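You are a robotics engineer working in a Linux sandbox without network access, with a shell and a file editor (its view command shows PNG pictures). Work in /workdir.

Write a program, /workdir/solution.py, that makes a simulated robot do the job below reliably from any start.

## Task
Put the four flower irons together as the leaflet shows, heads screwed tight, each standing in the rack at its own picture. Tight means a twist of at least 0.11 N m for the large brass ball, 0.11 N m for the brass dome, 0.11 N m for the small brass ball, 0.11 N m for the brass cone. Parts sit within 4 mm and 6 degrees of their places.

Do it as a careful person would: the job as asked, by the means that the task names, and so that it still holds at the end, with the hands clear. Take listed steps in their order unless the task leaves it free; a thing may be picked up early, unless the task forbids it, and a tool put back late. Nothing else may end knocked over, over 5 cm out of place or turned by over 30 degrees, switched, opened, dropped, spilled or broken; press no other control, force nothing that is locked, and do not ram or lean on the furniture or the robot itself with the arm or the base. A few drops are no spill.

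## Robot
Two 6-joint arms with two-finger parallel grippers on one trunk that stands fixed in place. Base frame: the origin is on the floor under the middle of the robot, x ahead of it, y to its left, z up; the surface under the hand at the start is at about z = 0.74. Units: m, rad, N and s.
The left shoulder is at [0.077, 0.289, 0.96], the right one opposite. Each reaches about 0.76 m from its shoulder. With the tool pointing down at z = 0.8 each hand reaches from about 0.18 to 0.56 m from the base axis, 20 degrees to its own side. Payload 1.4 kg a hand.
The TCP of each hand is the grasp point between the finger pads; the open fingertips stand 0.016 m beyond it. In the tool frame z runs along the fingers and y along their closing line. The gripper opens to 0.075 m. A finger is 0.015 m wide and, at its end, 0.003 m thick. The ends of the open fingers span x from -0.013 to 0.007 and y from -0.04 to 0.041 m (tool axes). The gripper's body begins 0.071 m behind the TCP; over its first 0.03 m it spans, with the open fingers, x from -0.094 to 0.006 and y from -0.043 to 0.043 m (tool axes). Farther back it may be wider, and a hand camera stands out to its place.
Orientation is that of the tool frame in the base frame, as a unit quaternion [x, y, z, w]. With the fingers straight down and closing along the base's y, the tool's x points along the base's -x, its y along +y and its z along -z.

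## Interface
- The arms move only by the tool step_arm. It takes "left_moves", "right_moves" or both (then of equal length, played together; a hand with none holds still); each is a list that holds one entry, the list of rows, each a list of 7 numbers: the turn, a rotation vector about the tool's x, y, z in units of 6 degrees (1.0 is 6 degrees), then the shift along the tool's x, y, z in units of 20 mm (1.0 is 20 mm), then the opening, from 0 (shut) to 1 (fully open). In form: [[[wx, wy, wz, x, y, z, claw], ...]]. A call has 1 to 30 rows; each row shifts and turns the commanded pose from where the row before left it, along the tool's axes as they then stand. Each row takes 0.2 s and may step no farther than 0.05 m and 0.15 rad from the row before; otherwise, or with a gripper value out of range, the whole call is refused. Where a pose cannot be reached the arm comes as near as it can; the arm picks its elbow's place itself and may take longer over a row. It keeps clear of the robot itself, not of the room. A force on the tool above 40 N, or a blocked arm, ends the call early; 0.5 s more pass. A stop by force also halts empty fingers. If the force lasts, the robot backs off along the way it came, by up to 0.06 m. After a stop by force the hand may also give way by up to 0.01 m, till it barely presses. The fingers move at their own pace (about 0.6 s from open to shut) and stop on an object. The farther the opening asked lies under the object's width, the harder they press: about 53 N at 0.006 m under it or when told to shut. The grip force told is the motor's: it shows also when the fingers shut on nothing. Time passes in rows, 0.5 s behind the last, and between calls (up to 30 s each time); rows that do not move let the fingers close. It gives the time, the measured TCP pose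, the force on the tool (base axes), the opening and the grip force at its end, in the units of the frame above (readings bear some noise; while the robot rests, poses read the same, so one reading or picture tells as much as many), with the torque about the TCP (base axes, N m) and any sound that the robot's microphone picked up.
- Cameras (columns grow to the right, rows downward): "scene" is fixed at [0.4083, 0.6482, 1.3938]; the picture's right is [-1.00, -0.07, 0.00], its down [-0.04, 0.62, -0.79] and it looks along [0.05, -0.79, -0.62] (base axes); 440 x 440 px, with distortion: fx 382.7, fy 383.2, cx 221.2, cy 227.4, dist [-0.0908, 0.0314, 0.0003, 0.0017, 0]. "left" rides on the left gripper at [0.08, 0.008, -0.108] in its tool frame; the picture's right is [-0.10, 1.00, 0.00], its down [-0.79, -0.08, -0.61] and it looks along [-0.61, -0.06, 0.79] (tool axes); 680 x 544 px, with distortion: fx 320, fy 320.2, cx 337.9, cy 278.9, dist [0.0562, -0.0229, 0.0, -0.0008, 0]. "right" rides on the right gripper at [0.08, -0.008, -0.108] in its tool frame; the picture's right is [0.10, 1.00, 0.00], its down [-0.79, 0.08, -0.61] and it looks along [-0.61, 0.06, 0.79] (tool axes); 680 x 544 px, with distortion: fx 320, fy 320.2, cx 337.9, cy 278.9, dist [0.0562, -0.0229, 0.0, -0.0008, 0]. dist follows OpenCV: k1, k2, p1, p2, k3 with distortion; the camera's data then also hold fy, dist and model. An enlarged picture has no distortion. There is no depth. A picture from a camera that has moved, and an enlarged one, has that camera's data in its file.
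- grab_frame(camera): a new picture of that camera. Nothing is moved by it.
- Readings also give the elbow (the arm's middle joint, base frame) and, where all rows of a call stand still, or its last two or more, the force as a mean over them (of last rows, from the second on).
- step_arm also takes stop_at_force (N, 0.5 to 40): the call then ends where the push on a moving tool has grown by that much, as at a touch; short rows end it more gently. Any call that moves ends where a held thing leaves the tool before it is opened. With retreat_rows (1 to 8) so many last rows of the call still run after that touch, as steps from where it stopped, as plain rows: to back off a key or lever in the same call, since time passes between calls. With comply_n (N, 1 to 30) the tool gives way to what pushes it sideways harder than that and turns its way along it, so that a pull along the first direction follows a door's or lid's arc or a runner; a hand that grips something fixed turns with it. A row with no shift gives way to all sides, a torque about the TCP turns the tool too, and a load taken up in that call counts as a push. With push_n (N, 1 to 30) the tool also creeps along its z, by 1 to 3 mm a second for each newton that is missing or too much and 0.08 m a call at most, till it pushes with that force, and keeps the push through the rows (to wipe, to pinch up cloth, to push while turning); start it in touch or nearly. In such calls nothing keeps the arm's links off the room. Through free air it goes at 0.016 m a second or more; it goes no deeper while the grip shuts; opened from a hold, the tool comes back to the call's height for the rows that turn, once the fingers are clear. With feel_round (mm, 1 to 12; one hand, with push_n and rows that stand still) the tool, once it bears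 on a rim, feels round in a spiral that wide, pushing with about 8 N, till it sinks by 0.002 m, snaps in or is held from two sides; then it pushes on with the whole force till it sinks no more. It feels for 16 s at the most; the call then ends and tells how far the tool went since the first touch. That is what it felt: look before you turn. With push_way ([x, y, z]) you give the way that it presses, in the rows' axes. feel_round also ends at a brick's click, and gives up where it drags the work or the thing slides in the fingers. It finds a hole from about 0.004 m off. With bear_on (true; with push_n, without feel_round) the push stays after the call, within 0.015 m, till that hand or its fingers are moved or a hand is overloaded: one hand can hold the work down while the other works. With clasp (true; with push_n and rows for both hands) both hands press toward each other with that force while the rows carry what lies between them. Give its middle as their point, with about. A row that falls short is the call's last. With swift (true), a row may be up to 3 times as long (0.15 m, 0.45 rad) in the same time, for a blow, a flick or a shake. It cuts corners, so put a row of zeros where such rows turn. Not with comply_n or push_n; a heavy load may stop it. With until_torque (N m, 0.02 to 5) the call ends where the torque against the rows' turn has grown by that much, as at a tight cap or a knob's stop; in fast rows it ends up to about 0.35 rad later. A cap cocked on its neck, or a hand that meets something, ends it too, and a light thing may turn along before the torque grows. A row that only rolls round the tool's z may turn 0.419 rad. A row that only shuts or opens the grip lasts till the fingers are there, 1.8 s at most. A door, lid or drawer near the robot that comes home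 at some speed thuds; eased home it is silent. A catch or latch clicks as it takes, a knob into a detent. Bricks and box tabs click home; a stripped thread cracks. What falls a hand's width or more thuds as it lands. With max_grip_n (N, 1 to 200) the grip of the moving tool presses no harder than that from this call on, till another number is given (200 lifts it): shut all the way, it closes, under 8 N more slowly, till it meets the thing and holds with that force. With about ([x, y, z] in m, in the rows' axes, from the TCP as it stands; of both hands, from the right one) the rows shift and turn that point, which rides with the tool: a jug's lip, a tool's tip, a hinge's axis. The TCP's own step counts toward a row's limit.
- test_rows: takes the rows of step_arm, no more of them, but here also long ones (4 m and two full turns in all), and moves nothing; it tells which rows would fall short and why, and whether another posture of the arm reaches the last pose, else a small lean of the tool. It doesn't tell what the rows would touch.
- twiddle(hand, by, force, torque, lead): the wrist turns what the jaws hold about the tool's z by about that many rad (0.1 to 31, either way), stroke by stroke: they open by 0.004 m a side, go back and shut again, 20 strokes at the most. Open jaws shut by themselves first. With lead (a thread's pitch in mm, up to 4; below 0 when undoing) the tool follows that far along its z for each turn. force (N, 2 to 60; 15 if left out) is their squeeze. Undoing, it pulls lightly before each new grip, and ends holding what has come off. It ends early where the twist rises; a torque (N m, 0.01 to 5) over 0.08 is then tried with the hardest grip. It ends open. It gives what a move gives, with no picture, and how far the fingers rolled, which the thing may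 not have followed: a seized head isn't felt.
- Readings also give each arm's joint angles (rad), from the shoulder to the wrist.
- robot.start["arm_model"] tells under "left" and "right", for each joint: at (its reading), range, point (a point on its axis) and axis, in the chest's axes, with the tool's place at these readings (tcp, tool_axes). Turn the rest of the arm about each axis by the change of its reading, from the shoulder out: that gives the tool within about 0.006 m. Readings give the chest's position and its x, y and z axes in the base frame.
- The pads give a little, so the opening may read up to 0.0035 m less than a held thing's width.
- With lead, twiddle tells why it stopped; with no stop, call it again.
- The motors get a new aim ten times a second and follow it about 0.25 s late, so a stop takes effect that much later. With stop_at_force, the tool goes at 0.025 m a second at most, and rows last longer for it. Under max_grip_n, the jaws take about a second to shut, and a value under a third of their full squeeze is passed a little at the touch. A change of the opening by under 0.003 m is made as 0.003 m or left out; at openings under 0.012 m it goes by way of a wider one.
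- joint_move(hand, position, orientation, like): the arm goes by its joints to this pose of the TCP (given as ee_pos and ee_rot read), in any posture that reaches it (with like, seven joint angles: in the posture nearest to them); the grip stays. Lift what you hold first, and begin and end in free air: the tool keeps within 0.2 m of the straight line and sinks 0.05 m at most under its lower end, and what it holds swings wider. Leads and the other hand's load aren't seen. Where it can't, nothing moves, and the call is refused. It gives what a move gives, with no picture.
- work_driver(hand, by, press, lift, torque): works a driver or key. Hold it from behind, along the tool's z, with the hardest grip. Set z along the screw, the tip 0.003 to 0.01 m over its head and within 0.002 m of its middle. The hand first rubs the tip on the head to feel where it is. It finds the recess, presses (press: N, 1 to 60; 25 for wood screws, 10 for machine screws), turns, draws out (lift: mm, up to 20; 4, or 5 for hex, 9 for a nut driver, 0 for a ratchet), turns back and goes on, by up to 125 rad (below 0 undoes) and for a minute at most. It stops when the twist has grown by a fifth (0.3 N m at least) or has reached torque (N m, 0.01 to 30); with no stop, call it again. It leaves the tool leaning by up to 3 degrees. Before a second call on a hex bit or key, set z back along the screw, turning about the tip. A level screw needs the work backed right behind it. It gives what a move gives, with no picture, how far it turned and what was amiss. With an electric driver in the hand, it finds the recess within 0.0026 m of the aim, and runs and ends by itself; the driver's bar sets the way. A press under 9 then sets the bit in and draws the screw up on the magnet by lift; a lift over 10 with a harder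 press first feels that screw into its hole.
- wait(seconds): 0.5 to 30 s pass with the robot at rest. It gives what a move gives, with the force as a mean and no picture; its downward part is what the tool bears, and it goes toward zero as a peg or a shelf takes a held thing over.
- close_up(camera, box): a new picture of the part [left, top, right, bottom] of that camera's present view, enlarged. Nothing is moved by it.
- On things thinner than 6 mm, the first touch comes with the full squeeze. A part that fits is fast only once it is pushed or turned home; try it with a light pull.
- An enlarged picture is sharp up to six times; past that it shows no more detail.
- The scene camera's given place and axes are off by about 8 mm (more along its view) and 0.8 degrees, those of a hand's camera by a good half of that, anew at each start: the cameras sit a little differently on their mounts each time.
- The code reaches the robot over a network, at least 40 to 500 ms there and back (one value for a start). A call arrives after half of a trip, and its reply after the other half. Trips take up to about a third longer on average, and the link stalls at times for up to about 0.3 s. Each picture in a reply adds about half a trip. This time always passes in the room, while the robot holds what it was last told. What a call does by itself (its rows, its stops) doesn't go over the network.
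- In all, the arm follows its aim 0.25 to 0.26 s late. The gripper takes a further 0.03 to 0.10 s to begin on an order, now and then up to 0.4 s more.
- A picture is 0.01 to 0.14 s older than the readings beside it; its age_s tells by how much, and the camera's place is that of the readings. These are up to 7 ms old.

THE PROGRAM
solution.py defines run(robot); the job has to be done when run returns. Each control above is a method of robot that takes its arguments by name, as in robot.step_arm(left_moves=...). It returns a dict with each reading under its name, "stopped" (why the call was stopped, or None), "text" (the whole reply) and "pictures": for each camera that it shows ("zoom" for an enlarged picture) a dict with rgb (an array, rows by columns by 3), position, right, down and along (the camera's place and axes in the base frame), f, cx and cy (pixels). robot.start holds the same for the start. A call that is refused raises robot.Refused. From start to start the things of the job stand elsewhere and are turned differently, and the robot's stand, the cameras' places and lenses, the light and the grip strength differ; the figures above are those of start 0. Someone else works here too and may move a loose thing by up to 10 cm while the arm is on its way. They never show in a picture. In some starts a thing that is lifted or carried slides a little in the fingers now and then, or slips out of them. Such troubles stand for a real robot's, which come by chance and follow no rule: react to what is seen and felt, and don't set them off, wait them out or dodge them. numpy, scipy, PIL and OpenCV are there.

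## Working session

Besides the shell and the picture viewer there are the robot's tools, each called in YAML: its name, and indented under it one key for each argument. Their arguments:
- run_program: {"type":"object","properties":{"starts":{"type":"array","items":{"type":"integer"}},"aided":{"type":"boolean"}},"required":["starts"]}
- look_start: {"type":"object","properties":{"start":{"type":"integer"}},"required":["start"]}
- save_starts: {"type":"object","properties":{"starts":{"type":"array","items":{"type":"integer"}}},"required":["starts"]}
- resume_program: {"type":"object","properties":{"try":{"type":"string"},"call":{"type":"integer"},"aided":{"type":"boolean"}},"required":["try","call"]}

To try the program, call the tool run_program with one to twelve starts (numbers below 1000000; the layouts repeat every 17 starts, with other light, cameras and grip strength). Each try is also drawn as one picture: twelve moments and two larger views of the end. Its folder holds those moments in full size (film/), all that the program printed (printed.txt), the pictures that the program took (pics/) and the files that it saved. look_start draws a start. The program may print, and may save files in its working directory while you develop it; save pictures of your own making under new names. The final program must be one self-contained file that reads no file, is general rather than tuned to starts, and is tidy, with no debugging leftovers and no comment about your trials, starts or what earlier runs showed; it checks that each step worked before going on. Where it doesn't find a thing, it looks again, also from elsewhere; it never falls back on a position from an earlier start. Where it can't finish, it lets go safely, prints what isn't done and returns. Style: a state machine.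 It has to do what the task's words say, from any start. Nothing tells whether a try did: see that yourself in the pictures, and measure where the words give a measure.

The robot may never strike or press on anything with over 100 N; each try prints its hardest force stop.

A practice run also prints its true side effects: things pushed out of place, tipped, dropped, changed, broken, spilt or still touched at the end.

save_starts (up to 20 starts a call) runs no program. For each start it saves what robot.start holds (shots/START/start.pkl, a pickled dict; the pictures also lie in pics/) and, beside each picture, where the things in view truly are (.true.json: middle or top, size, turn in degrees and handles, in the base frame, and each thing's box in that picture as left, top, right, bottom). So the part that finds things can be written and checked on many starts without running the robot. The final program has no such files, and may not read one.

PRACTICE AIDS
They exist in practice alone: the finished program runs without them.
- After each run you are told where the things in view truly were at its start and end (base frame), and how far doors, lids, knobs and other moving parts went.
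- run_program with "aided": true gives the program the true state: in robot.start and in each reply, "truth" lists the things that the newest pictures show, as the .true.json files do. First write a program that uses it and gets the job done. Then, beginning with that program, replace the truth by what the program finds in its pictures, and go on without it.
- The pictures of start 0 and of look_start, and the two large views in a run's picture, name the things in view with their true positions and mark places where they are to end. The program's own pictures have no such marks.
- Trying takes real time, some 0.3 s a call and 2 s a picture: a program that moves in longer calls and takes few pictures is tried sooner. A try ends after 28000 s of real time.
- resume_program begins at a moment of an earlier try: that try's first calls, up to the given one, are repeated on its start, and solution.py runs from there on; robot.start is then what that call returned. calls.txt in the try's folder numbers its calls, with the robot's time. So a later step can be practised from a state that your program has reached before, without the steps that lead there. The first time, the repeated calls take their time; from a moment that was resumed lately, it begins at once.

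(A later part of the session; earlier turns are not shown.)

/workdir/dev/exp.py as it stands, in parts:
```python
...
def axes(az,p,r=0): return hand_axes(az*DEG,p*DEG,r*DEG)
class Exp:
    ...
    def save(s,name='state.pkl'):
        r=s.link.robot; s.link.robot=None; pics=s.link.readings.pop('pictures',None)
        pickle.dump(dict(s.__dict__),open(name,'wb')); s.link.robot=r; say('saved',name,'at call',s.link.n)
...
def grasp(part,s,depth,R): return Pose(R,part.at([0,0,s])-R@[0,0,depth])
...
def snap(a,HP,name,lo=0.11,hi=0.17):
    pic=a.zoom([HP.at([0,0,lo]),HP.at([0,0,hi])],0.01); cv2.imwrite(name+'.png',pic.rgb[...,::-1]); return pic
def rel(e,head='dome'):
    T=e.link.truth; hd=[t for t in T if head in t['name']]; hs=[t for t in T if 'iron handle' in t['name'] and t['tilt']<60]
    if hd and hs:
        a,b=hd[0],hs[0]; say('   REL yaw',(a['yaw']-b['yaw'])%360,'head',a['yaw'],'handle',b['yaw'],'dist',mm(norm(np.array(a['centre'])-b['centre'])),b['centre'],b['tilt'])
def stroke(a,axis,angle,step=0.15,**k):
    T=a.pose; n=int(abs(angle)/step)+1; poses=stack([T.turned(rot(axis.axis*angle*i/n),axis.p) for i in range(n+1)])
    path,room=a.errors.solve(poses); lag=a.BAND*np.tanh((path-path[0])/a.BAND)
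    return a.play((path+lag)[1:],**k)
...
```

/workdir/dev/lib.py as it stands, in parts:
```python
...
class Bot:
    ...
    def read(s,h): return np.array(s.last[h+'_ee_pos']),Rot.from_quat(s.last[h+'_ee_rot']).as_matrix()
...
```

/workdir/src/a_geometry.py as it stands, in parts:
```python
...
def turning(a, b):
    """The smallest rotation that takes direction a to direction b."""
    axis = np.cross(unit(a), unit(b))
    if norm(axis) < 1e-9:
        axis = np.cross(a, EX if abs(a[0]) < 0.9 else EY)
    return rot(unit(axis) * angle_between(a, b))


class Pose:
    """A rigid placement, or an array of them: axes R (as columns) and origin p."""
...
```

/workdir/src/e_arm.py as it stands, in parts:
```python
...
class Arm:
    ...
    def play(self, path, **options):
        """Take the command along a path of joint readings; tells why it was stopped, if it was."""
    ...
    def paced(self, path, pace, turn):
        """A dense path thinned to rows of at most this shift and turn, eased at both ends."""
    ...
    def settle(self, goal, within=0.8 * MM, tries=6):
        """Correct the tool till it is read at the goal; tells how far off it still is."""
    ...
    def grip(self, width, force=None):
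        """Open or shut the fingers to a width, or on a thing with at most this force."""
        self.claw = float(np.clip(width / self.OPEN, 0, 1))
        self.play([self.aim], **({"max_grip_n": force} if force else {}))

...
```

```bash
cd /workdir; cat src/b_vision.py src/c_parts.py src/d_calibration.py
```

```text
# ---------------------------------------------------------------- pictures

BINS = 16
EDGE = 4.2


def log_colours(rgb, blur):
    """Log brightness, red against blue, and green against both."""
    r, g, b = cv2.split(np.log(cv2.GaussianBlur(rgb.astype(np.float32), (0, 0), blur) + 4))
    return cv2.merge([(r + g + b) / 3, r - b, g - (r + b) / 2])


def sample(image, uv):
    """An image's values at an array of pixel places."""
    places = np.float32(uv).reshape(-1, 2)
    padded = np.r_[places, np.zeros((512 - len(places) % 512, 2), np.float32)].reshape(-1, 512, 2)
    values = cv2.remap(image, padded, None, cv2.INTER_LINEAR, borderMode=cv2.BORDER_REPLICATE)
    return values.reshape(-1, *image.shape[2:])[:len(places)].reshape(np.shape(uv)[:-1] + image.shape[2:])


class Picture:
    """An undistorted picture with its camera, colours taken against the table's tint."""

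    def __init__(self, data, tint):
        rgb = np.ascontiguousarray(data["rgb"])
        self.f, self.centre = float(data["f"]), np.array([data["cx"], data["cy"]], float)
        self.hidden = np.zeros(rgb.shape[:2], np.uint8)
        if "dist" in data:
            lens = np.array([[self.f, 0, data["cx"]], [0, data["fy"], data["cy"]], [0, 0, 1]])
            ideal = np.array([[self.f, 0, data["cx"]], [0, self.f, data["cy"]], [0, 0, 1]])
            maps = cv2.initUndistortRectifyMap(lens, np.array(data["dist"], float), None, ideal,
                                               rgb.shape[1::-1], cv2.CV_32FC1)
            rgb = cv2.remap(rgb, *maps, cv2.INTER_LINEAR, borderMode=cv2.BORDER_REPLICATE)
            self.hidden = cv2.dilate(cv2.remap(self.hidden, *maps, cv2.INTER_NEAREST, borderValue=1), np.ones((5, 5)))
        axes = np.array([data["right"], data["down"], data["along"]], float).T
        self.told = Pose(Rotation.from_matrix(axes).as_matrix(), data["position"])
        self.pose = self.told
        self.rgb = rgb
        self.size = np.array(rgb.shape[1::-1])
        self.colours = log_colours(rgb, 0.9) - np.float32([0, *tint])
        balance = np.exp([-tint[0] / 2, -tint[1], tint[0] / 2])[:, None]
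        mix = np.float32(balance * [[1, 1, -0.5], [1, 0, 1], [1, -1, -0.5]])
        signal = cv2.GaussianBlur(rgb.astype(np.float32), (0, 0), 0.9) @ mix
        grain = 2.1 * np.percentile(np.abs(signal[::3, 2::3] - signal[::3, :-2:3]) / 2, 35, axis=(0, 1))
        self.signal = signal / np.maximum(grain, [0.5, 0.2, 0.15]).astype(np.float32)
        self._stuff, self._fields, self._edges = {}, {}, None

    def project(self, points):
        local = self.pose.local(points)
        return local[..., :2] / np.maximum(local[..., 2:], 1e-3) * self.f + self.centre

    def rays(self, uv):
        xy = (np.asarray(uv, float) - self.centre) / self.f
        return unit(np.concatenate([xy, np.ones_like(xy[..., :1])], -1) @ self.pose.R.T)

    def on_level(self, uv, z):
        ray = self.rays(uv)
        return self.pose.p + ray * (z - self.pose.p[2]) / np.minimum(ray[..., 2:], -1e-3)

    def shows(self, points, margin=3):
        """Which points lie in the picture and are not behind the hand."""
        uv = self.project(points)
        inside = np.all((uv > margin) & (uv < self.size - 1 - margin), -1)
        col, row = np.moveaxis(np.clip(uv, 0, self.size - 1).astype(int), -1, 0)
        return inside & (self.pose.local(points)[..., 2] > 0.02) & (self.hidden[row, col] == 0)

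    def stuff(self, name):
        """How well each pixel's colour fits a material, from 0 to 1."""
        if name not in self._stuff:
            _, warm, green = cv2.split(cv2.GaussianBlur(self.colours, (0, 0), 1.2))
            yellow = green - 0.05 * warm

            def above(value, low, high):
                return np.clip((value - low) / (high - low), 0, 1)

            not_leaf = above(-green + 0.3 * warm, -0.12, -0.04)
            self._stuff[name] = {
                "wood": lambda: above(warm, 0.15, 0.32) * above(-yellow, -0.10, -0.06) * above(yellow, -0.12, -0.06),
                "brass": lambda: above(warm, 0.25, 0.45) * above(yellow, 0.04, 0.075) * not_leaf,
                "warm": lambda: above(warm, 0.15, 0.32) * above(yellow, -0.12, -0.06) * not_leaf,
                "grey": lambda: above(-warm, -0.40, -0.22),
                "any": lambda: np.ones_like(warm),
            }[name]().astype(np.float32)
        return self._stuff[name]

    def bounds(self, material, uv, normal):
        """Which of these edge points could bound the material, their normals pointing out of it."""
        inner = sample(self.stuff(material), uv - 3 * normal)
        outer = sample(self.stuff(material), uv + 3 * normal) if material == "brass" else 0
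        return inner - outer > 0.35

    def edges(self):
        """Edge pixels and their normals."""
        if self._edges is None:
            gx, gy = (cv2.Sobel(self.signal, -1, *order, scale=0.125) for order in ((1, 0), (0, 1)))
            xx, yy, xy = ((a * b) @ np.ones(3, np.float32) for a, b in ((gx, gx), (gy, gy), (gx, gy)))
            strength = np.sqrt((xx + yy + np.hypot(xx - yy, 2 * xy)) / 2)
            rows, cols = np.nonzero((strength > EDGE) & (self.hidden == 0))
            turn = np.arctan2(2 * xy[rows, cols], (xx - yy)[rows, cols]) / 2
            uv, normal = np.c_[cols, rows], np.c_[np.cos(turn), np.sin(turn)]
            here = strength[rows, cols]
            ridge = (here >= sample(strength, uv + normal)) & (here >= sample(strength, uv - normal))
            self._edges = uv[ridge], normal[ridge]
        return self._edges

    def field(self, material):
        """For each direction of the outward normal, the distance to a material's nearest edge."""
        if material not in self._fields:
            uv, normal = self.edges()
            uv, normal = np.r_[uv, uv], np.r_[normal, -normal]
            keep = self.bounds(material, uv, normal)
            uv, turn = uv[keep], np.arctan2(normal[keep, 1], normal[keep, 0])
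            layers = []
            for k in range(BINS):
                free = np.ones(self.hidden.shape, np.uint8)
                col, row = uv[np.abs(wrap(turn - 2 * np.pi * k / BINS)) < 20 * DEG].T
                free[row, col] = 0
                layers.append(np.minimum(cv2.distanceTransform(free, cv2.DIST_L2, 3), 250).astype(np.uint8))
            self._fields[material] = np.array(layers)
        return self._fields[material]


# ---------------------------------------------------------------- shapes

class Outline:
    """Edge points of a shape as a camera sees them, each with a normal across its sight line."""

    def __init__(self, points, normals, material, contrast=0, weight=1.0):
        count = len(points)
        self.points, self.normals = np.reshape(points, (count, 3)), np.reshape(normals, (count, 3))
        self.material = np.broadcast_to(material, count)
        self.contrast = np.broadcast_to(contrast, count)
        self.weight = np.broadcast_to(weight, count)

    def parts(self):
        return self.points, self.normals, self.material, self.contrast, self.weight

    def __len__(self):
        return len(self.points)

    def __getitem__(self, pick):
        return Outline(*(part[pick] for part in self.parts()))

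    def __add__(self, other):
        return Outline(*(np.concatenate(pair) for pair in zip(self.parts(), other.parts())))

    def placed(self, pose):
        return Outline(pose.at(self.points), self.normals @ pose.R.T, *self.parts()[2:])


def crease(points, tangents, outward, eye, *looks):
    """The outline of a sharp edge, its normals turned to the outward side."""
    normals = unit(np.cross(points - eye, tangents))
    flip = np.where((normals * outward).sum(-1, keepdims=True) < 0, -1, 1)
    return Outline(points, normals * flip, *looks)


def circle(centre, radius, eye, step, side, *looks):
    turn = np.linspace(0, 2 * np.pi, max(12, int(2 * np.pi * radius / step)), endpoint=False)
    radial = np.c_[np.cos(turn), np.sin(turn), 0 * turn]
    return crease(centre + radius * radial, np.cross(UP, radial), side * radial, eye, *looks)


def segment(a, b, outward, eye, step, *looks):
    a, b = np.asarray(a, float), np.asarray(b, float)
    share = np.linspace(0, 1, max(2, int(norm(b - a) / step)) + 2)[1:-1, None]
    return crease(a + share * (b - a), unit(b - a), np.asarray(outward, float), eye, *looks)


def arc(centre, width, height, start, end):
    """Profile points (radius, height) on an ellipse, by angle from its lowest point."""
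    turn = np.linspace(start, end, 25) * DEG
    return list(zip(width * np.sin(turn), centre - height * np.cos(turn)))


class Turned:
    """A round part, given by its profile (radius, height; mm) and the rims that show as edges."""

    def __init__(self, profile, rims, material, bore=None):
        self.profile = np.array(profile, float) * MM
        self.rims = np.array(rims, float) * MM
        self.material, self.bore = material, bore
        self.length, self.radius = self.profile[:, 1].max(), self.profile[:, 0].max()
        self.middle = UP * self.length / 2
        run = np.r_[0, np.cumsum(np.linalg.norm(np.diff(self.profile, axis=0), axis=1))]
        stations = np.arange(0.1 * MM, run[-1], 0.25 * MM)
        self.r, self.s = (np.interp(stations, run, column) for column in self.profile.T)
        slope = unit(np.diff(self.profile, axis=0))[np.searchsorted(run, stations) - 1]
        self.nr, self.ns = slope[:, 1], -slope[:, 0]

    def radius_at(self, s):
        return np.interp(s, self.profile[:, 1], self.profile[:, 0], left=-1, right=-1)

    def material_at(self, s):
        return np.full(len(s), self.material)

    def covers(self, points, eye, start=0.8 * MM):
        """Which points (in the part's frame) the part hides from the eye."""
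        way = unit(eye - points)
        level = np.maximum((way[:, :2] ** 2).sum(1), 1e-9)
        nearest = -(points[:, :2] * way[:, :2]).sum(1) / level
        half = np.sqrt(np.maximum(nearest ** 2 - ((points[:, :2] ** 2).sum(1) - self.radius ** 2) / level, 0))
        ends = np.sort((np.array([[0], [self.length]]) - points[:, 2]) / (way[:, 2] + 1e-9), axis=0)
        enter = np.maximum(np.maximum(nearest - half, ends[0]), start)
        leave = np.minimum(np.minimum(nearest + half, ends[1]), np.linalg.norm(eye - points, axis=1))
        reach = enter[:, None] + np.linspace(0.01, 0.99, 32) * (leave - enter)[:, None]
        probes = points[:, None] + way[:, None] * reach[..., None]
        depth = self.radius_at(probes[..., 2]) - np.hypot(probes[..., 0], probes[..., 1])
        return (leave > enter) & (depth > 0.1 * MM).any(1)

    def outline(self, eye, step):
        out, bearing = max(np.hypot(eye[0], eye[1]), 1e-6), heading(eye)
        lean = self.nr * self.r - self.ns * (eye[2] - self.s)
        ring = np.linspace(0, np.pi, 60)
        facing = self.nr[:, None] * out * np.cos(ring) - lean[:, None]
        convex = self.nr[:-1] * self.ns[1:] >= self.ns[:-1] * self.nr[1:]
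        rows, cols = np.nonzero((facing[1:] * facing[:-1] < 0) & convex[:, None])
        grazed = np.flatnonzero(np.abs(lean) < np.abs(self.nr) * out)
        turn = np.r_[np.arccos(lean[grazed] / (self.nr[grazed] * out)), ring[cols]]
        before, after = np.abs(facing[rows, cols]), np.abs(facing[rows + 1, cols])
        nr, ns = (np.tile(np.r_[n[grazed], n[rows] * after + n[rows + 1] * before], 2) for n in (self.nr, self.ns))
        rows = np.tile(np.r_[grazed, rows], 2)
        turn = bearing + np.r_[turn, -turn]
        radial = np.c_[np.cos(turn), np.sin(turn), 0 * turn]
        points = radial * self.r[rows, None] + UP * self.s[rows, None]
        normals = unit(radial * nr[:, None] + UP * ns[:, None])
        sight = unit(points - eye)
        normals = unit(normals - sight * (normals * sight).sum(1, keepdims=True))
        edge = Outline(points, normals, "")
        for radius, height in self.rims:
            edge += circle(UP * height, radius, eye, step / 2, 1, "")
        sight = unit(self.middle - eye)
        across = unit(np.cross(sight, UP + 1e-3 * EX))
        cells = np.floor((edge.points - eye) @ np.c_[across, np.cross(sight, across)] / step)
        edge = edge[np.unique(np.c_[cells, np.round(edge.normals)] @ [1e6, 1e2, 9, 3, 1], return_index=True)[1]]
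        edge = edge[~self.covers(edge.points, eye)]
        if self.bore and (eye[2] - self.bore[1] * MM) * (self.bore[1] * MM - self.middle[2]) > 0:
            edge += circle(UP * self.bore[1] * MM, self.bore[0] * MM, eye, step, -1, "")
        inner = self.covers(edge.points + 0.7 * MM * edge.normals, eye, -1)
        material = self.material_at(edge.points[:, 2])
        return Outline(edge.points, edge.normals, np.where(inner & (material == "brass"), "warm", material), 0,
                       np.where(inner & (material != "grey"), 0.3, 1.0))


class Rack:
    """The rack: x along its row of holes, the pictures on its -y side, z up from the table."""

    HALF, TOP = np.array([0.1448, 0.02985]), 0.048
    PLATE_HALF, PLATE_FOOT, PLATE_TOP = np.array([0.1495, 0.0446]), 0.0021, 0.0074
    HOLES_X, HOLE_RADIUS = (-0.105, -0.035, 0.035, 0.105), 0.01174
    middle, radius = UP * 0.03, 0.15

    def covers(self, points, eye, start=1.5 * MM):
        way = unit(eye - points)
        way[np.abs(way) < 1e-9] = 1e-9
        low = (np.r_[-self.HALF, self.PLATE_TOP] + 0.3 * MM - points) / way
        high = (np.r_[self.HALF, self.TOP] - 0.3 * MM - points) / way
        enter, leave = np.minimum(low, high).max(1), np.maximum(low, high).min(1)
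        return (leave > enter) & (leave > start)

    def outline(self, eye, step):
        edge = Outline(np.zeros((0, 3)), np.zeros((0, 3)), "wood")
        for x in self.HOLES_X:
            edge += circle(np.array([x, 0, self.TOP]), self.HOLE_RADIUS, eye, step * 0.6, -1, "wood", -1)
        for out in (EX, EY, -EX, -EY):
            side = np.cross(UP, out)
            for half, top, foot, looks in ((self.HALF, self.TOP, self.PLATE_TOP, ("wood", 0)),
                                           (self.PLATE_HALF, self.PLATE_TOP, self.PLATE_FOOT, ("grey", 1))):
                a, b = (out - side) * np.r_[half, 0], (out + side) * np.r_[half, 0]
                if (eye - a) @ out < 0:
                    edge += segment(a + UP * top, b + UP * top, out, eye, step, *looks)
                elif out @ EX or top < self.TOP:
                    edge += segment(a + UP * foot, b + UP * foot, out - UP, eye, step, *looks)
                if top == self.TOP and ((eye - b) @ out < 0) != ((eye - b) @ side < 0):
                    edge += segment(b + UP * foot, b + UP * top, out + side, eye, step, *looks)
        return edge[~self.covers(edge.points, eye)]


class Fingers:
    """Both fingers at an opening, in the tool's frame, as the hand's own camera sees them."""

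    EDGE = MM * np.array([(7, 21.7, -48), (7, 16.6, -35), (7, 8.3, -15), (7, 5.2, 0), (7, 3, 14.5), (7, 0.5, 16),
                          (-4.3, 0, 16), (-28.6, 1.6, -5), (-47.4, 3.2, -25), (-60, 3.9, -29.5)])
    middle, radius = np.zeros(3), 0.06

    def __init__(self, width):
        self.edges = [(self.EDGE + EY * width / 2) * [1, side, 1] for side in (1, -1)]

    def outline(self, eye, step):
        edge = Outline(np.zeros((0, 3)), np.zeros((0, 3)), "grey")
        for side, points in zip((1, -1), self.edges):
                edge += segment(a, b, side * np.cross(a - eye, b - a), eye, step, "grey", 1)
        return edge

    def shadow(self, picture, tool):
        """The pixels of a picture that the fingers and their rail hide."""
        rail = MM * np.array([(7, -70, -53), (7, 70, -53), (7, 70, -110), (7, -70, -110)])
        mask = np.zeros(picture.hidden.shape, np.uint8)
        for corners in [rail] + [np.r_[edge, edge[:1] * [1, 1, 1.3] - 0.05 * EX, edge[:1] * [1, 1.1, 1.2]]
                                 for edge in self.edges]:
            polygon = [np.rint(picture.project(tool.at(corners))).astype(np.int32)]
            cv2.fillPoly(mask, polygon, 1)
            cv2.polylines(mask, polygon, True, 1, int(4 + 0.006 * picture.f))
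        return mask


# ---------------------------------------------------------------- fitting shapes to pictures

def spread(shift, turn, axes=np.eye(3)):
    """A pose's covariance from its standard errors along and about the given axes."""
    both = np.kron(np.eye(2), axes)
    return both @ np.diag(np.r_[np.broadcast_to(shift, 3), np.broadcast_to(turn, 3)] ** 2) @ both.T


class Sight:
    """A shape's outline in one picture, and how it moves there when the shape's pose changes."""

    def __init__(self, picture, shape, pose, pivot, in_front, spacing=5):
        eye = picture.pose.p
        step = max(spacing * norm(pose.at(shape.middle) - eye) / picture.f, shape.radius / 60)
        edge = shape.outline(pose.local(eye), step).placed(pose)
        self.whole = max(edge.weight.sum(), 1)
        edge = edge[picture.shows(edge.points)]
        for other, place in in_front:
            for rim in (-1.0 * MM, 1.0 * MM):
                edge = edge[~other.covers(place.local(edge.points + rim * edge.normals), place.local(eye))]
        self.picture, self.edge = picture, edge
        local = picture.pose.local(edge.points)
        self.uv = picture.project(edge.points)
        self.normal = unit((edge.normals @ picture.pose.R)[:, :2])
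        lens = np.zeros((len(edge), 2, 3))
        lens[:, 0, 0] = lens[:, 1, 1] = 1
        lens[:, :, 2] = -local[:, :2] / local[:, 2:]
        lens = (lens * picture.f / local[:, 2, None, None]) @ picture.pose.R.T
        self.flow = np.concatenate([lens, np.cross((edge.points - pivot)[:, None], lens)], 2)
        self.slope = np.einsum("na,nak->nk", self.normal, self.flow)

    def match(self, twists, blur):
        """How well the outline meets the picture's edges after each twist."""
        uv = self.uv + np.einsum("nak,mk->mna", self.flow, twists, optimize=True)
        col, row = np.moveaxis(np.clip(uv + 0.5, 0, self.picture.size - 1).astype(int), -1, 0)
        layer = np.rint(np.arctan2(self.normal[:, 1], self.normal[:, 0]) * BINS / 2 / np.pi).astype(int) % BINS
        worth = np.exp(-0.5 * (np.arange(256) / blur) ** 2)
        total = np.zeros(len(twists))
        for material in set(self.edge.material):
            pick = self.edge.material == material
            gaps = self.picture.field(material)[layer[pick], row[:, pick], col[:, pick]]
            total += worth[gaps] @ self.edge.weight[pick]
        return total

    def offsets(self, reach):
        """How far along its normal each point's edge lies (pixels), and whether one was found."""
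        picture, count = self.picture, len(self.uv)
        span = np.arange(-reach - 1.5, reach + 1.6, 0.5)
        line = self.uv[:, None] + span[:, None] * self.normal[:, None]
        tangent = self.normal[:, None, ::-1] * [1, -1]
        signal = sum(sample(picture.signal, line + k * tangent) for k in (-1.5, 0, 1.5)) / 3
        change = (signal[:, 4:] - signal[:, :-4]) / 2
        strength = np.linalg.norm(change, axis=2)
        left, here, right = strength[:, :-2], strength[:, 1:-1], strength[:, 2:]
        place = span[3:-3] + 0.25 * (left - right) / np.minimum(left - 2 * here + right, -1e-9)
        good = (here >= left) & (here > right) & (here > 0.7 * EDGE)
        good &= self.edge.contrast[:, None] * change[:, 1:-1, 0] >= 0
        for material in set(self.edge.material):
            pick = self.edge.material == material
            good[pick] &= picture.bounds(material, line[pick, 3:-3], self.normal[pick, None])
        merit = good * np.sqrt(here) * np.exp(-0.5 * (span[3:-3] / (0.6 * reach)) ** 2)
        best = merit.argmax(1)
        return np.clip(place[np.arange(count), best], -reach, reach), good.any(1)


class Fit:
    """Where a shape was found, how surely, and how much of its outline bears that out."""

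    def __init__(self, pose, information, support, seen):
        self.pose, self.information, self.support, self.seen = pose, information, support, seen


def search(sights, covariance, tries=1500):
    """The twist, within the given uncertainty, that best lays the outlines on the edges."""
    random = np.random.default_rng(0)
    values, vectors = np.linalg.eigh(covariance)
    root = vectors * np.sqrt(np.maximum(values, 0))
    flow = np.concatenate([sight.flow for sight in sights]) @ root
    gains, modes = np.linalg.eigh(np.einsum("nak,nal->kl", flow, flow) / len(flow))
    root, gains = root @ modes, np.sqrt(np.maximum(gains, 1e-12))
    total = sum(sight.edge.weight.sum() for sight in sights)
    blur = np.clip(gains.max() / 4, 1.5, 8)
    guesses = np.r_[np.zeros((1, 6)), 1.3 * random.normal(size=(tries, 6))]
    while True:
        merit = sum(sight.match(guesses @ root.T, blur) for sight in sights) / total
        merit -= 0.004 * (guesses ** 2).sum(1)
        best = guesses[np.argsort(-merit)[:24]]
        if blur <= 1.0:
            return root @ best[0]
        jitter = np.minimum(0.8 * blur / gains, 0.6) * random.normal(size=(600, 6))
        guesses = np.r_[best, np.tile(best, (25, 1)) + jitter * random.uniform(0.2, 1, (600, 1))]
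        blur *= 0.75


def fit(shape, guess, covariance, pictures, in_front=(), tries=1500):
    """Fit a shape to pictures, starting from a guess whose covariance is about the shape's middle."""
    centre = Pose(p=shape.middle)
    prior = pose = guess @ centre
    stiffness = np.linalg.inv(covariance + 1e-12 * np.eye(6))

    def look(spacing):
        sights = [Sight(picture, shape, pose @ centre.inv(), pose.p, in_front, spacing) for picture in pictures]
        return [sight for sight in sights if len(sight.edge) >= 8]

    if tries and look(8):
        pose = pose.nudged(search(look(8), covariance, tries))
    result = Fit(guess, np.zeros((6, 6)), 0.0, 0.0)
    for reach in (6, 5, 4, 3, 3):
        sights = look(4)
        if not sights:
            break
        gap, found = (np.concatenate(part) for part in zip(*(sight.offsets(reach) for sight in sights)))
        slope = np.concatenate([sight.slope for sight in sights])
        weight = np.concatenate([sight.edge.weight for sight in sights])
        twist = np.zeros(6)
        for _ in range(4):
            miss = gap - slope @ twist
            trust = found * weight / (1 + (miss / (0.3 * reach)) ** 2) * min(1, 40 / len(gap))
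            information = (slope.T * trust) @ slope / 0.6 ** 2
            pull = (slope.T * trust) @ gap / 0.6 ** 2 - stiffness @ pose.minus(prior)
            twist = np.linalg.solve(information + stiffness, pull)
        pose = pose.nudged(twist)
        support = weight @ (found & (np.abs(gap - slope @ twist) < 1.5)) / weight.sum()
        result = Fit(pose @ centre.inv(), information, support, weight.sum() / sum(s.whole for s in sights))
    return result


# ---------------------------------------------------------------- the parts

class Handle(Turned):
    """A wooden handle with its steel shaft."""

    SHOULDER = 0.099

    def material_at(self, s):
        return np.where(s < self.SHOULDER + 0.1 * MM, "wood", "grey")


def brass_head(top, rims=()):
    return Turned([(0, 0), (7.74, 0), (7.74, 11)] + top, [(7.74, 0), (7.74, 11), *rims], "brass", (3.28, 0))


HANDLE = Handle([(0, 0), (8.75, 0), (11.35, 3.1), (11.4, 49.7), (9.8, 66.2), (11.4, 82.6), (11.3, 95), (8, 99),
                 (2.6, 99.01), (2.6, 137.4), (1.3, 139), (0, 139.01)], [(8.75, 0), (8, 99), (1.3, 139)], "wood")
GUARD = Turned([(0, 0), (14.1, 0), (14.1, 1.75), (6.05, 1.76), (6.05, 33.9), (0, 33.91)],
               [(14.1, 0), (14.1, 1.75), (6.05, 33.9)], "grey", (3.56, 33.9))
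LARGE_BALL = brass_head(arc(26.57, 15.85, 15.85, 11, 180))
DOME = brass_head([(5.05, 11.01), (6.05, 16.5), (15.03, 18.25), (15.03, 20.4), (12.95, 24.55), (9.1, 27.8), (0, 29.2)],
                  [(15.03, 18.25)])
SMALL_BALL = brass_head(arc(19.87, 9.33, 9.33, 18.2, 180))
CONE = brass_head([(3.9, 11.01), (10.4, 15), (10.35, 19.1), (2.5, 40.9), (1.25, 42), (0, 42.4)], [(10.4, 15)])


# ---------------------------------------------------------------- calibration

class Errors:
    """How an arm truly lies against its readings."""

    JOINTS, SAG, PLAY, FLANGE, BASE = slice(0, 6), slice(6, 10), 10, slice(11, 17), slice(17, 22)
    PRIOR = np.r_[np.full(6, 1.6 * DEG), DEG * np.array([0.07, 0.1, 0.5, 0.5]), 0.05 * DEG,
                  np.full(3, 1.8 * MM), np.full(3, 1.0 * DEG), np.full(3, 6 * MM), np.full(2, 0.5 * DEG)]
    USUAL = np.r_[np.zeros(6), DEG * np.array([0.08, 0, 0.4, 0.1]), 0.08 * DEG, np.zeros(11)]
    READING = 0.8e-3

    def __init__(self, chain):
        self.chain = chain
        self.values = self.USUAL.copy()

    def offsets(self, q, swing=0.0):
        """True joint angles less their readings; swing is the way that the first joint last went."""
        sag = np.r_[0, self.values[self.SAG], 0] * self.chain.loads(q)
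        return self.values[self.JOINTS] + sag - np.eye(6)[0] * self.values[self.PLAY] * swing

    def flange(self):
        return Pose().nudged(self.values[self.FLANGE])

    def stand(self):
        shift, tilt = np.split(self.values[self.BASE], [3])
        return Pose().turned(rot(np.r_[tilt, 0]), self.chain.base).shifted(shift)

    def pose(self, q, swing=0.0):
        """The tool's true pose at these readings."""
        return self.stand() @ self.chain.pose(q + self.offsets(q, swing)) @ self.flange()

    def solve(self, pose):
        """The readings at which the tool has these true poses, and the room left to the limits."""
        q, _ = self.chain.solve(self.stand().inv() @ pose @ self.flange().inv())
        readings = q - self.offsets(q)
        return readings, np.minimum(_, self.chain.solve(self.chain.pose(readings))[1])

    def slopes(self, q, swing, about):
        """How a point that rides on the tool shifts and turns with each value."""
        joints, tool = self.chain.twists(q + self.offsets(q, swing), about), self.pose(q, swing)

        def rigid(axes, origin):
            return np.block([[axes, np.cross(axes.T, about - origin).T], [np.zeros((3, 3)), axes]])

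        return np.c_[joints, (joints * self.chain.loads(q))[:, 1:5], -swing * joints[:, 0],
                     rigid(tool.R, tool.p), rigid(np.eye(3), self.chain.base)[:, :5]]

    def jitter(self, q, about):
        """The covariance of such a point's pose that comes from the readings' coarseness."""
        joints = self.chain.twists(q, about)
        return joints @ joints.T * self.READING ** 2


class Calibration:
    """Finds both arms' errors and the rack's place from all the hand cameras' views of the rack."""

    SIZE = len(Errors.PRIOR)

    def __init__(self, errors):
        self.errors = errors
        self.racks, self.views = [], []
        self.covariance = np.diag(np.tile(Errors.PRIOR, 2) ** 2)

    def rack(self, index=-1):
        x, y, z, yaw = self.racks[index]
        return Pose(spin(2, yaw), [x, y, z])

    def new_rack(self, pose):
        """Begin with the rack at another place; earlier views keep the place that they saw."""
        self.racks.append(np.r_[pose.p[:2], TABLE_Z, heading(pose.R[:, 0])])

    def add(self, picture, found):
        middle = found.pose @ Pose(p=Rack.middle)
        doubt = np.linalg.inv(found.information + np.eye(6)) + spread(0.3 * MM, 0.06 * DEG)
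        doubt += self.errors[picture.hand].jitter(picture.joints, middle.p)
        self.views.append((picture.hand, picture.joints, picture.swing, picture.tool.inv() @ middle,
                           len(self.racks) - 1, np.linalg.inv(doubt)))
        self.solve()

    def slopes(self, hand, q, swing, about):
        slope = np.zeros((6, 2 * self.SIZE + 4 * len(self.racks)))
        first = HANDS.index(hand) * self.SIZE
        slope[:, first:first + self.SIZE] = self.errors[hand].slopes(q, swing, about)
        return slope

    def solve(self):
        size = 2 * self.SIZE
        for _ in range(3):
            weights = np.r_[np.tile(Errors.PRIOR, 2), np.tile([0.3, 0.3, 0.5 * MM, 1], len(self.racks))] ** -2.0
            drift = np.concatenate([self.errors[hand].values - Errors.USUAL for hand in HANDS]
                                   + [[0, 0, rack[2] - TABLE_Z, 0] for rack in self.racks])
            normal, pull = np.diag(weights), -weights * drift
            for hand, q, swing, in_hand, index, information in self.views:
                seen = self.errors[hand].pose(q, swing) @ in_hand
                miss = seen.minus(self.rack(index) @ Pose(p=Rack.middle))
                slope = self.slopes(hand, q, swing, seen.p)
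                slope[[0, 1, 2, 5], size + 4 * index + np.arange(4)] = -1
                if len(self.views) > 8:
                    information = information / (1 + miss @ information @ miss / 40)
                normal += slope.T @ information @ slope
                pull -= slope.T @ information @ miss
            self.covariance = np.linalg.inv(normal)
            step = self.covariance @ pull
            for hand, part in zip(HANDS, np.split(step[:size], 2)):
                self.errors[hand].values = self.errors[hand].values + part
            self.racks = list(self.racks + step[size:].reshape(-1, 4))

    def doubt(self, picture, about):
        """The covariance, against the rack, of a pose at this point as the picture shows it."""
        slope = self.slopes(picture.hand, picture.joints, picture.swing, about)
        slope[[0, 1, 2, 5], np.arange(-4, 0)] = -1
        slope[:3, -1] = -np.cross(UP, about - self.rack().p)
        jitter = self.errors[picture.hand].jitter(picture.joints, about)
        return slope @ self.covariance @ slope.T + jitter + spread(0.5 * MM, 0.15 * DEG)
```

```bash
cd /workdir; cat runs/016_start5/log.txt | cut -c1-260; ls runs/016_start5; cat show_truth.py; cat dev/mont.py
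```

```text
  # 115 step_arm left t 150.2 [0.4951, 0.0769, 0.9828] F [3.1, -1.1, 0.3] T [-0.03, -0.04, -0.04] w 0.0446 0.1 []
   REL yaw 174.0 head 64.0 handle -110.0 dist 83.0 [0.549, 0.053, 0.822] 0
  # 117 step_arm left t 153.2 [0.2814, 0.3591, 0.9887] F [3.2, 0.3, 0.9] T [0.04, -0.04, 0.03] w 0.0446 0.0 []
  # 118 step_arm right t 154.4 [0.2611, -0.3506, 0.9862] F [0.4, -1.0, -0.8] T [0.02, -0.02, 0.03] w 0.04 0.0 []
  # 119 step_arm right t 158.3 [0.5146, 0.0219, 0.8219] F [-3.6, -2.7, 2.1] T [-0.02, 0.07, 0.02] w 0.04 0.0 []
  fit 1 inrack sup 0.88 seen 0.43 [ 2.   1.6 -1.8  0.1  0.  -0. ] sd [0.6 0.5 0.3 0.3 0.4 0.5]
  # 121 step_arm right t 160.6 [0.5475, 0.0436, 0.8115] F [-2.4, -1.9, 1.1] T [0.05, -0.03, -0.03] w 0.04 0.1 []
  # 122 step_arm right t 161.4 [0.5483, 0.0444, 0.8109] F [-6.2, -3.8, 2.7] T [0.05, -0.09, -0.01] w 0.04 0.0 []
  # 123 step_arm right t 162.4 [0.549, 0.0436, 0.8125] F [0.7, 0.8, -0.8] T [0.01, 0.05, -0.01] w 0.04 0.0 []
  # 124 step_arm right t 163.2 [0.5468, 0.043, 0.81] F [-3.1, -1.0, 1.1] T [-0.03, -0.08, -0.02] w 0.04 0.1 []
  # 125 step_arm right t 164.2 [0.5475, 0.0442, 0.811] F [-0.5, -1.2, 0.0] T [-0.02, 0.05, 0.03] w 0.04 0.0 []
  # 126 step_arm right t 165.1 [0.5486, 0.0451, 0.8131] F [0.8, 0.8, 0.2] T [-0.03, 0.03, 0.0] w 0.04 0.0 []
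  # 127 step_arm right t 166.1 [0.5478, 0.0448, 0.8121] F [-1.0, -0.5, -0.8] T [0.03, -0.03, 0.0] w 0.04 0.0 []
settled 0.3
  # 128 step_arm right t 167.9 [0.5476, 0.0448, 0.812] F [1.1, 0.4, 1.1] T [0.05, 0.02, 0.02] w 0.0219 22.7 []
  # 129 step_arm right t 169.1 [0.5472, 0.0438, 0.8127] F [5.2, 3.1, -5.6] T [0.08, -0.13, 0.01] w 0.0219 22.0 []
lift [-0.6 -0.6  0.7 -0.2  0.3  0.1]
    T iron rack [0.546, 0.019, 0.764] -96.0 0 {}
   REL yaw 174.0 head 64.0 handle -110.0 dist 83.0 [0.548, 0.053, 0.822] 1
  # 131 step_arm right t 171.1 [0.5448, 0.0419, 0.8256] F [3.7, 1.8, -3.8] T [0.1, -0.08, 0.01] w 0.0219 22.4 []
lift [-2.9 -2.3 13.7 -0.9  1.3  0.1]
    T iron rack [0.546, 0.019, 0.764] -96.0 0 {}
   REL yaw 174.0 head 64.0 handle -110.0 dist 83.2 [0.546, 0.051, 0.834] 3
  # 133 step_arm right t 173.6 [0.5433, 0.0422, 0.8435] F [1.2, 1.0, -5.8] T [0.06, -0.13, 0.08] w 0.0219 22.5 []
lift [-4.1 -2.5 31.7 -1.2  1.7  0.1]
    T iron rack [0.546, 0.019, 0.764] -96.0 0 {}
   REL yaw 174.0 head 64.0 handle -110.0 dist 83.2 [0.545, 0.05, 0.851] 4
  # 135 step_arm right t 175.1 [0.5436, 0.0411, 0.8433] F [1.7, 1.1, -2.7] T [0.04, 0.0, 0.0] w 0.0214 56.3 []
  # 136 step_arm right t 177.1 [0.3359, 0.056, 0.8434] F [2.9, 5.3, -4.6] T [-0.08, 0.12, -0.08] w 0.0214 56.3 []
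  fit 2 held sup 0.82 seen 0.47 [ 3.   3.1 -2.6  1.9 -1.9  0. ] sd [0.6 0.6 0.2 0.7 0.7 1.5]
   REL yaw 174.0 head 68.0 handle -106.0 dist 83.2 [0.337, 0.065, 0.852] 4
  # 138 step_arm left t 178.6 [0.2813, 0.3587, 0.9884] F [2.1, 0.8, 1.1] T [0.01, 0.02, -0.02] w 0.0416 0.1 []
  # 139 step_arm left t 181.2 [0.3352, 0.0637, 0.9692] F [-3.4, 2.3, -1.4] T [-0.02, -0.04, -0.04] w 0.0416 0.1 []
  fit 3 head sup 0.54 seen 0.93 [-6.  -6.8  0.   0.7 -0.9  0. ] sd [0.2 0.1 0.4 0.3 0.3 0.5]
   REL yaw 174.0 head 68.0 handle -106.0 dist 83.2 [0.337, 0.065, 0.852] 4
  # 141 step_arm left t 186.0 [0.3312, 0.0574, 0.9552] F [2.7, -2.6, 1.2] T [0.0, 0.04, -0.03] w 0.0416 0.0 []
  # 142 step_arm left t 186.8 [0.3301, 0.0573, 0.9497] F [-5.8, 3.7, -2.4] T [-0.01, -0.06, 0.05] w 0.0416 0.0 []
  # 143 step_arm left t 187.6 [0.3304, 0.0566, 0.9522] F [-0.7, 1.2, -2.3] T [0.01, -0.03, -0.01] w 0.0416 0.1 []
  # 144 step_arm left t 188.4 [0.3309, 0.056, 0.952] F [1.7, 0.0, 1.0] T [0.04, 0.04, 0.0] w 0.0416 0.0 []
  # 145 step_arm left t 189.2 [0.3309, 0.056, 0.952] F [0.3, 0.5, 0.4] T [0.02, 0.03, -0.03] w 0.0416 0.1 []
  # 146 step_arm left t 190.0 [0.3308, 0.0558, 0.9513] F [0.4, 0.0, 1.6] T [0.02, 0.0, -0.05] w 0.0416 0.1 []
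0.6
saved state.pkl at call 146
  # 147 step_arm left t 191.6 [0.3305, 0.0567, 0.9484] F [-2.2, 0.1, -0.1] T [0.01, -0.07, 0.0] w 0.029 12.0 []
  # 148 step_arm left t 194.5 [0.3315, 0.0573, 0.9464] F [-5.5, 7.7, 0.1] T [-0.35, 0.14, 0.22] w 0.029 12.3 []
  # 149 step_arm left t 195.6 [0.3344, 0.0596, 0.9463] F [-1.1, 2.6, -0.5] T [-0.12, 0.0, 0.16] w 0.0377 0.0 []
   REL yaw 90.0 head -19.0 handle -109.0 dist 83.0 [0.337, 0.064, 0.852] 1
calls.txt
film
film.png
log.txt
ov_01_inrack.png
ov_02_held.png
ov_03_head.png
pics
printed.txt
solution.py
state.pkl
z00.png
import json,glob,sys
for s in range(17):
    th={}
    for c in ['scene','left','right']:
        for t in json.load(open(f'shots/{s}/pics/000_{c}.true.json'))['things']:
            th[(t['name'],tuple(t['centre']))]=t
    print('---',s)
    for k in sorted(th):
        t=th[k]
        print('  ',t['name'],t['centre'],t['size'],t['yaw'],t['tilt'],t['foot_top_z'], {k:v for k,v in t.items() if k not in('name','centre','size','yaw','tilt','foot_top_z','box')})
import cv2,sys,numpy as np
def mont(files,cols,out,w=None):
    ims=[]
    for f in files:
        im=cv2.imread(f) if isinstance(f,str) else f
        W=w or 680; H=int(W*0.8)
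        s=min(W/im.shape[1],H/im.shape[0]); im=cv2.resize(im,None,fx=s,fy=s,interpolation=cv2.INTER_AREA if s<1 else cv2.INTER_CUBIC)
        c=np.zeros((H,W,3),np.uint8); c[:im.shape[0],:im.shape[1]]=im[:H,:W]
        if isinstance(f,str): cv2.putText(c,f.split('/')[-1][:-4],(4,16),0,0.5,(0,0,255),1)
        ims.append(c)
    while len(ims)%cols: ims.append(ims[0]*0)
    cv2.imwrite(out,np.vstack([np.hstack(ims[i:i+cols]) for i in range(0,len(ims),cols)]))
if __name__=='__main__': mont(sys.argv[3:],int(sys.argv[1]),'/workdir/m1.png',int(sys.argv[2]))
```

```bash
cd /workdir; cat > solution.py <<'EOF'
import sys; sys.path.insert(0,'/workdir/dev')
from exp import *
def run(robot):
    e=Exp(robot,'/workdir/runs/016_start5/state.pkl'); a=e.arms['left']; r=e.arms['right']
    HD=e.HD; P=HD@Pose(p=[0,0,-0.1375])
    def top(HD,psi,up=0): R=turning(UP,HD.axis)@axes(40+psi,0); return grasp(HD,0.0193+up,0.008,R)
    for k in range(20):
        a.grip(0,12); stroke(a,HD,-90*DEG,0.13); a.grip(0.038); snap(a,P,'z%02d'%k,0.08); rel(e); stroke(a,HD,90*DEG,0.13); a.settle(top(HD,10),1.2*MM,2)
        if k%4==3: e.save('state_%d.pkl'%k)
EOF
```

```text
(no output)
```

resume_program:
  try: "016_start5"
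  call: 146
  aided: true

```text
start 5: the program crashed; ended at 196 s after 5 calls; force stops 0; side effects: iron handle0 is still touched; iron dome is still touched; picture: runs/017_start5/film.png
truly, at the start (base frame, m): iron rack middle [0.546, 0.019, 0.764], turned -96.0 degrees; iron handle middle [0.379, 0.261, 0.757], turned -90.0 degrees; heat guard middle [0.322, -0.009, 0.757], turned -101.0 degrees; iron handle middle [0.379, 0.206, 0.757], turned -90.0 degrees; heat guard middle [0.306, -0.152, 0.757], turned -71.0 degrees; iron handle middle [0.379, 0.154, 0.757], turned -90.0 degrees; heat guard middle [0.328, -0.265, 0.757], turned 95.0 degrees; iron handle middle [0.379, 0.099, 0.757], turned -90.0 degrees; heat guard middle [0.264, -0.038, 0.757], turned 162.0 degrees; large brass ball middle [0.393, 0.008, 0.754], turned -175.0 degrees; brass dome middle [0.299, -0.096, 0.755], turned 32.0 degrees; small brass ball middle [0.41, -0.18, 0.757], turned -146.0 degrees; brass cone middle [0.586, -0.216, 0.749], turned 179.0 degrees; handle rest middle [0.358, 0.18, 0.745], turned -90.0 degrees; peg board middle [0.409, -0.163, 0.748], turned -94.0 degrees; stem sleeve middle [0.314, 0.4, 0.759], turned -90.0 degrees
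truly, at the end (base frame, m): iron rack middle [0.546, 0.019, 0.764], turned -96.0 degrees; iron handle middle [0.337, 0.064, 0.852], turned -109.0 degrees; heat guard middle [0.337, 0.064, 0.9], turned -75.0 degrees; iron handle middle [0.379, 0.206, 0.757], turned -90.0 degrees; heat guard middle [0.306, -0.152, 0.757], turned -71.0 degrees; iron handle middle [0.379, 0.154, 0.757], turned -90.0 degrees; heat guard middle [0.328, -0.265, 0.757], turned 95.0 degrees; iron handle middle [0.379, 0.099, 0.757], turned -90.0 degrees; heat guard middle [0.264, -0.038, 0.757], turned 162.0 degrees; large brass ball middle [0.393, 0.008, 0.754], turned -175.0 degrees; brass dome middle [0.337, 0.065, 0.935], turned -19.0 degrees; brass cone middle [0.586, -0.216, 0.749], turned 179.0 degrees; handle rest middle [0.358, 0.18, 0.745], turned -90.0 degrees; peg board middle [0.409, -0.163, 0.748], turned -94.0 degrees; stem sleeve middle [0.314, 0.4, 0.759], turned -90.0 degrees; flower heart middle [0.314, 0.45, 0.756], turned -90.0 degrees
Traceback (most recent call last):
  File "solution.py", line 8, in run
    a.grip(0,12); stroke(a,HD,-90*DEG,0.13); a.grip(0.038); snap(a,P,'z%02d'%k,0.08); rel(e); stroke(a,HD,90*DEG,0.13); a.settle(top(HD,10),1.2*MM,2)
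                                                                                              ~~~~~~^^^^^^^^^^^^^^^^^^
  File "/workdir/dev/exp.py", line 181, in stroke
    return a.play((path+lag)[1:],**k)
           ~~~~~~^^^^^^^^^^^^^^^^^^^^
  File "/workdir/src/e_arm.py", line 57, in play
    reply = self.link.call("step_arm", **{f"{self.name}_moves": [rows[first:first + 30].tolist()]}, **options)
  File "/workdir/dev/exp.py", line 11, in call
    s.n+=1; r=super().call(name,**k)
              ~~~~~~~~~~~~^^^^^^^^^^
  File "/workdir/src/e_arm.py", line 12, in call
    reply = getattr(self.robot, name)(**arguments)
Refused: row 1 steps farther than a row can; nothing moved
```

```bash
cd /workdir; python3 - <<'EOF'
s=open('dev/exp.py').read()
s=s.replace("""    return a.play((path+lag)[1:],**k)""","""    return a.play(a.paced(np.r_[[a.aim],(path+lag)[1:]],0.02,step),**k)""")
s=s.replace("n=int(abs(angle)/step)+1; poses","n=int(abs(angle)/0.05)+1; poses")
open('dev/exp.py','w').write(s)
EOF
```

```text
(no output)
```

resume_program:
  try: "016_start5"
  call: 146
  aided: true

```text
start 5: the program crashed; ended at 346 s after 83 calls; force stops 0; side effects: iron handle0 is still touched; picture: runs/018_start5/film.png
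truly, at the start (base frame, m): iron rack middle [0.546, 0.019, 0.764], turned -96.0 degrees; iron handle middle [0.379, 0.261, 0.757], turned -90.0 degrees; heat guard middle [0.322, -0.009, 0.757], turned -101.0 degrees; iron handle middle [0.379, 0.206, 0.757], turned -90.0 degrees; heat guard middle [0.306, -0.152, 0.757], turned -71.0 degrees; iron handle middle [0.379, 0.154, 0.757], turned -90.0 degrees; heat guard middle [0.328, -0.265, 0.757], turned 95.0 degrees; iron handle middle [0.379, 0.099, 0.757], turned -90.0 degrees; heat guard middle [0.264, -0.038, 0.757], turned 162.0 degrees; large brass ball middle [0.393, 0.008, 0.754], turned -175.0 degrees; brass dome middle [0.299, -0.096, 0.755], turned 32.0 degrees; small brass ball middle [0.41, -0.18, 0.757], turned -146.0 degrees; brass cone middle [0.586, -0.216, 0.749], turned 179.0 degrees; handle rest middle [0.358, 0.18, 0.745], turned -90.0 degrees; peg board middle [0.409, -0.163, 0.748], turned -94.0 degrees; stem sleeve middle [0.314, 0.4, 0.759], turned -90.0 degrees
truly, at the end (base frame, m): iron rack middle [0.546, 0.019, 0.764], turned -96.0 degrees; iron handle middle [0.322, 0.053, 0.828], turned -104.0 degrees; heat guard middle [0.33, 0.062, 0.874], turned -70.0 degrees; iron handle middle [0.379, 0.206, 0.757], turned -90.0 degrees; heat guard middle [0.306, -0.152, 0.757], turned -71.0 degrees; iron handle middle [0.379, 0.154, 0.757], turned -90.0 degrees; heat guard middle [0.328, -0.265, 0.757], turned 95.0 degrees; iron handle middle [0.379, 0.099, 0.757], turned -90.0 degrees; heat guard middle [0.264, -0.038, 0.757], turned 162.0 degrees; large brass ball middle [0.393, 0.008, 0.754], turned -175.0 degrees; brass dome middle [0.334, 0.068, 0.907], turned 40.0 degrees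; small brass ball middle [0.41, -0.18, 0.757], turned -146.0 degrees; brass cone middle [0.586, -0.216, 0.749], turned 179.0 degrees; handle rest middle [0.358, 0.18, 0.745], turned -90.0 degrees; peg board middle [0.409, -0.163, 0.748], turned -94.0 degrees; stem sleeve middle [0.314, 0.4, 0.759], turned -90.0 degrees
Traceback (most recent call last):
  File "solution.py", line 8, in run
    a.grip(0,12); stroke(a,HD,-90*DEG,0.13); a.grip(0.038); snap(a,P,'z%02d'%k,0.08); rel(e); stroke(a,HD,90*DEG,0.13); a.settle(top(HD,10),1.2*MM,2)
                  ~~~~~~^^^^^^^^^^^^^^^^^^^
  File "/workdir/dev/exp.py", line 181, in stroke
    return a.play(a.paced(np.r_[[a.aim],(path+lag)[1:]],0.02,step),**k)
           ~~~~~~^^^^^^^^^^^^^^^^^^^^^^^^^^^^^^^^^^^^^^^^^^^^^^^^^^^^^^
  File "/workdir/src/e_arm.py", line 57, in play
    reply = self.link.call("step_arm", **{f"{self.name}_moves": [rows[first:first + 30].tolist()]}, **options)
  File "/workdir/dev/exp.py", line 11, in call
    s.n+=1; r=super().call(name,**k)
              ~~~~~~~~~~~~^^^^^^^^^^
  File "/workdir/src/e_arm.py", line 12, in call
    reply = getattr(self.robot, name)(**arguments)
Refused: row 2 steps farther than a row can; nothing moved
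```

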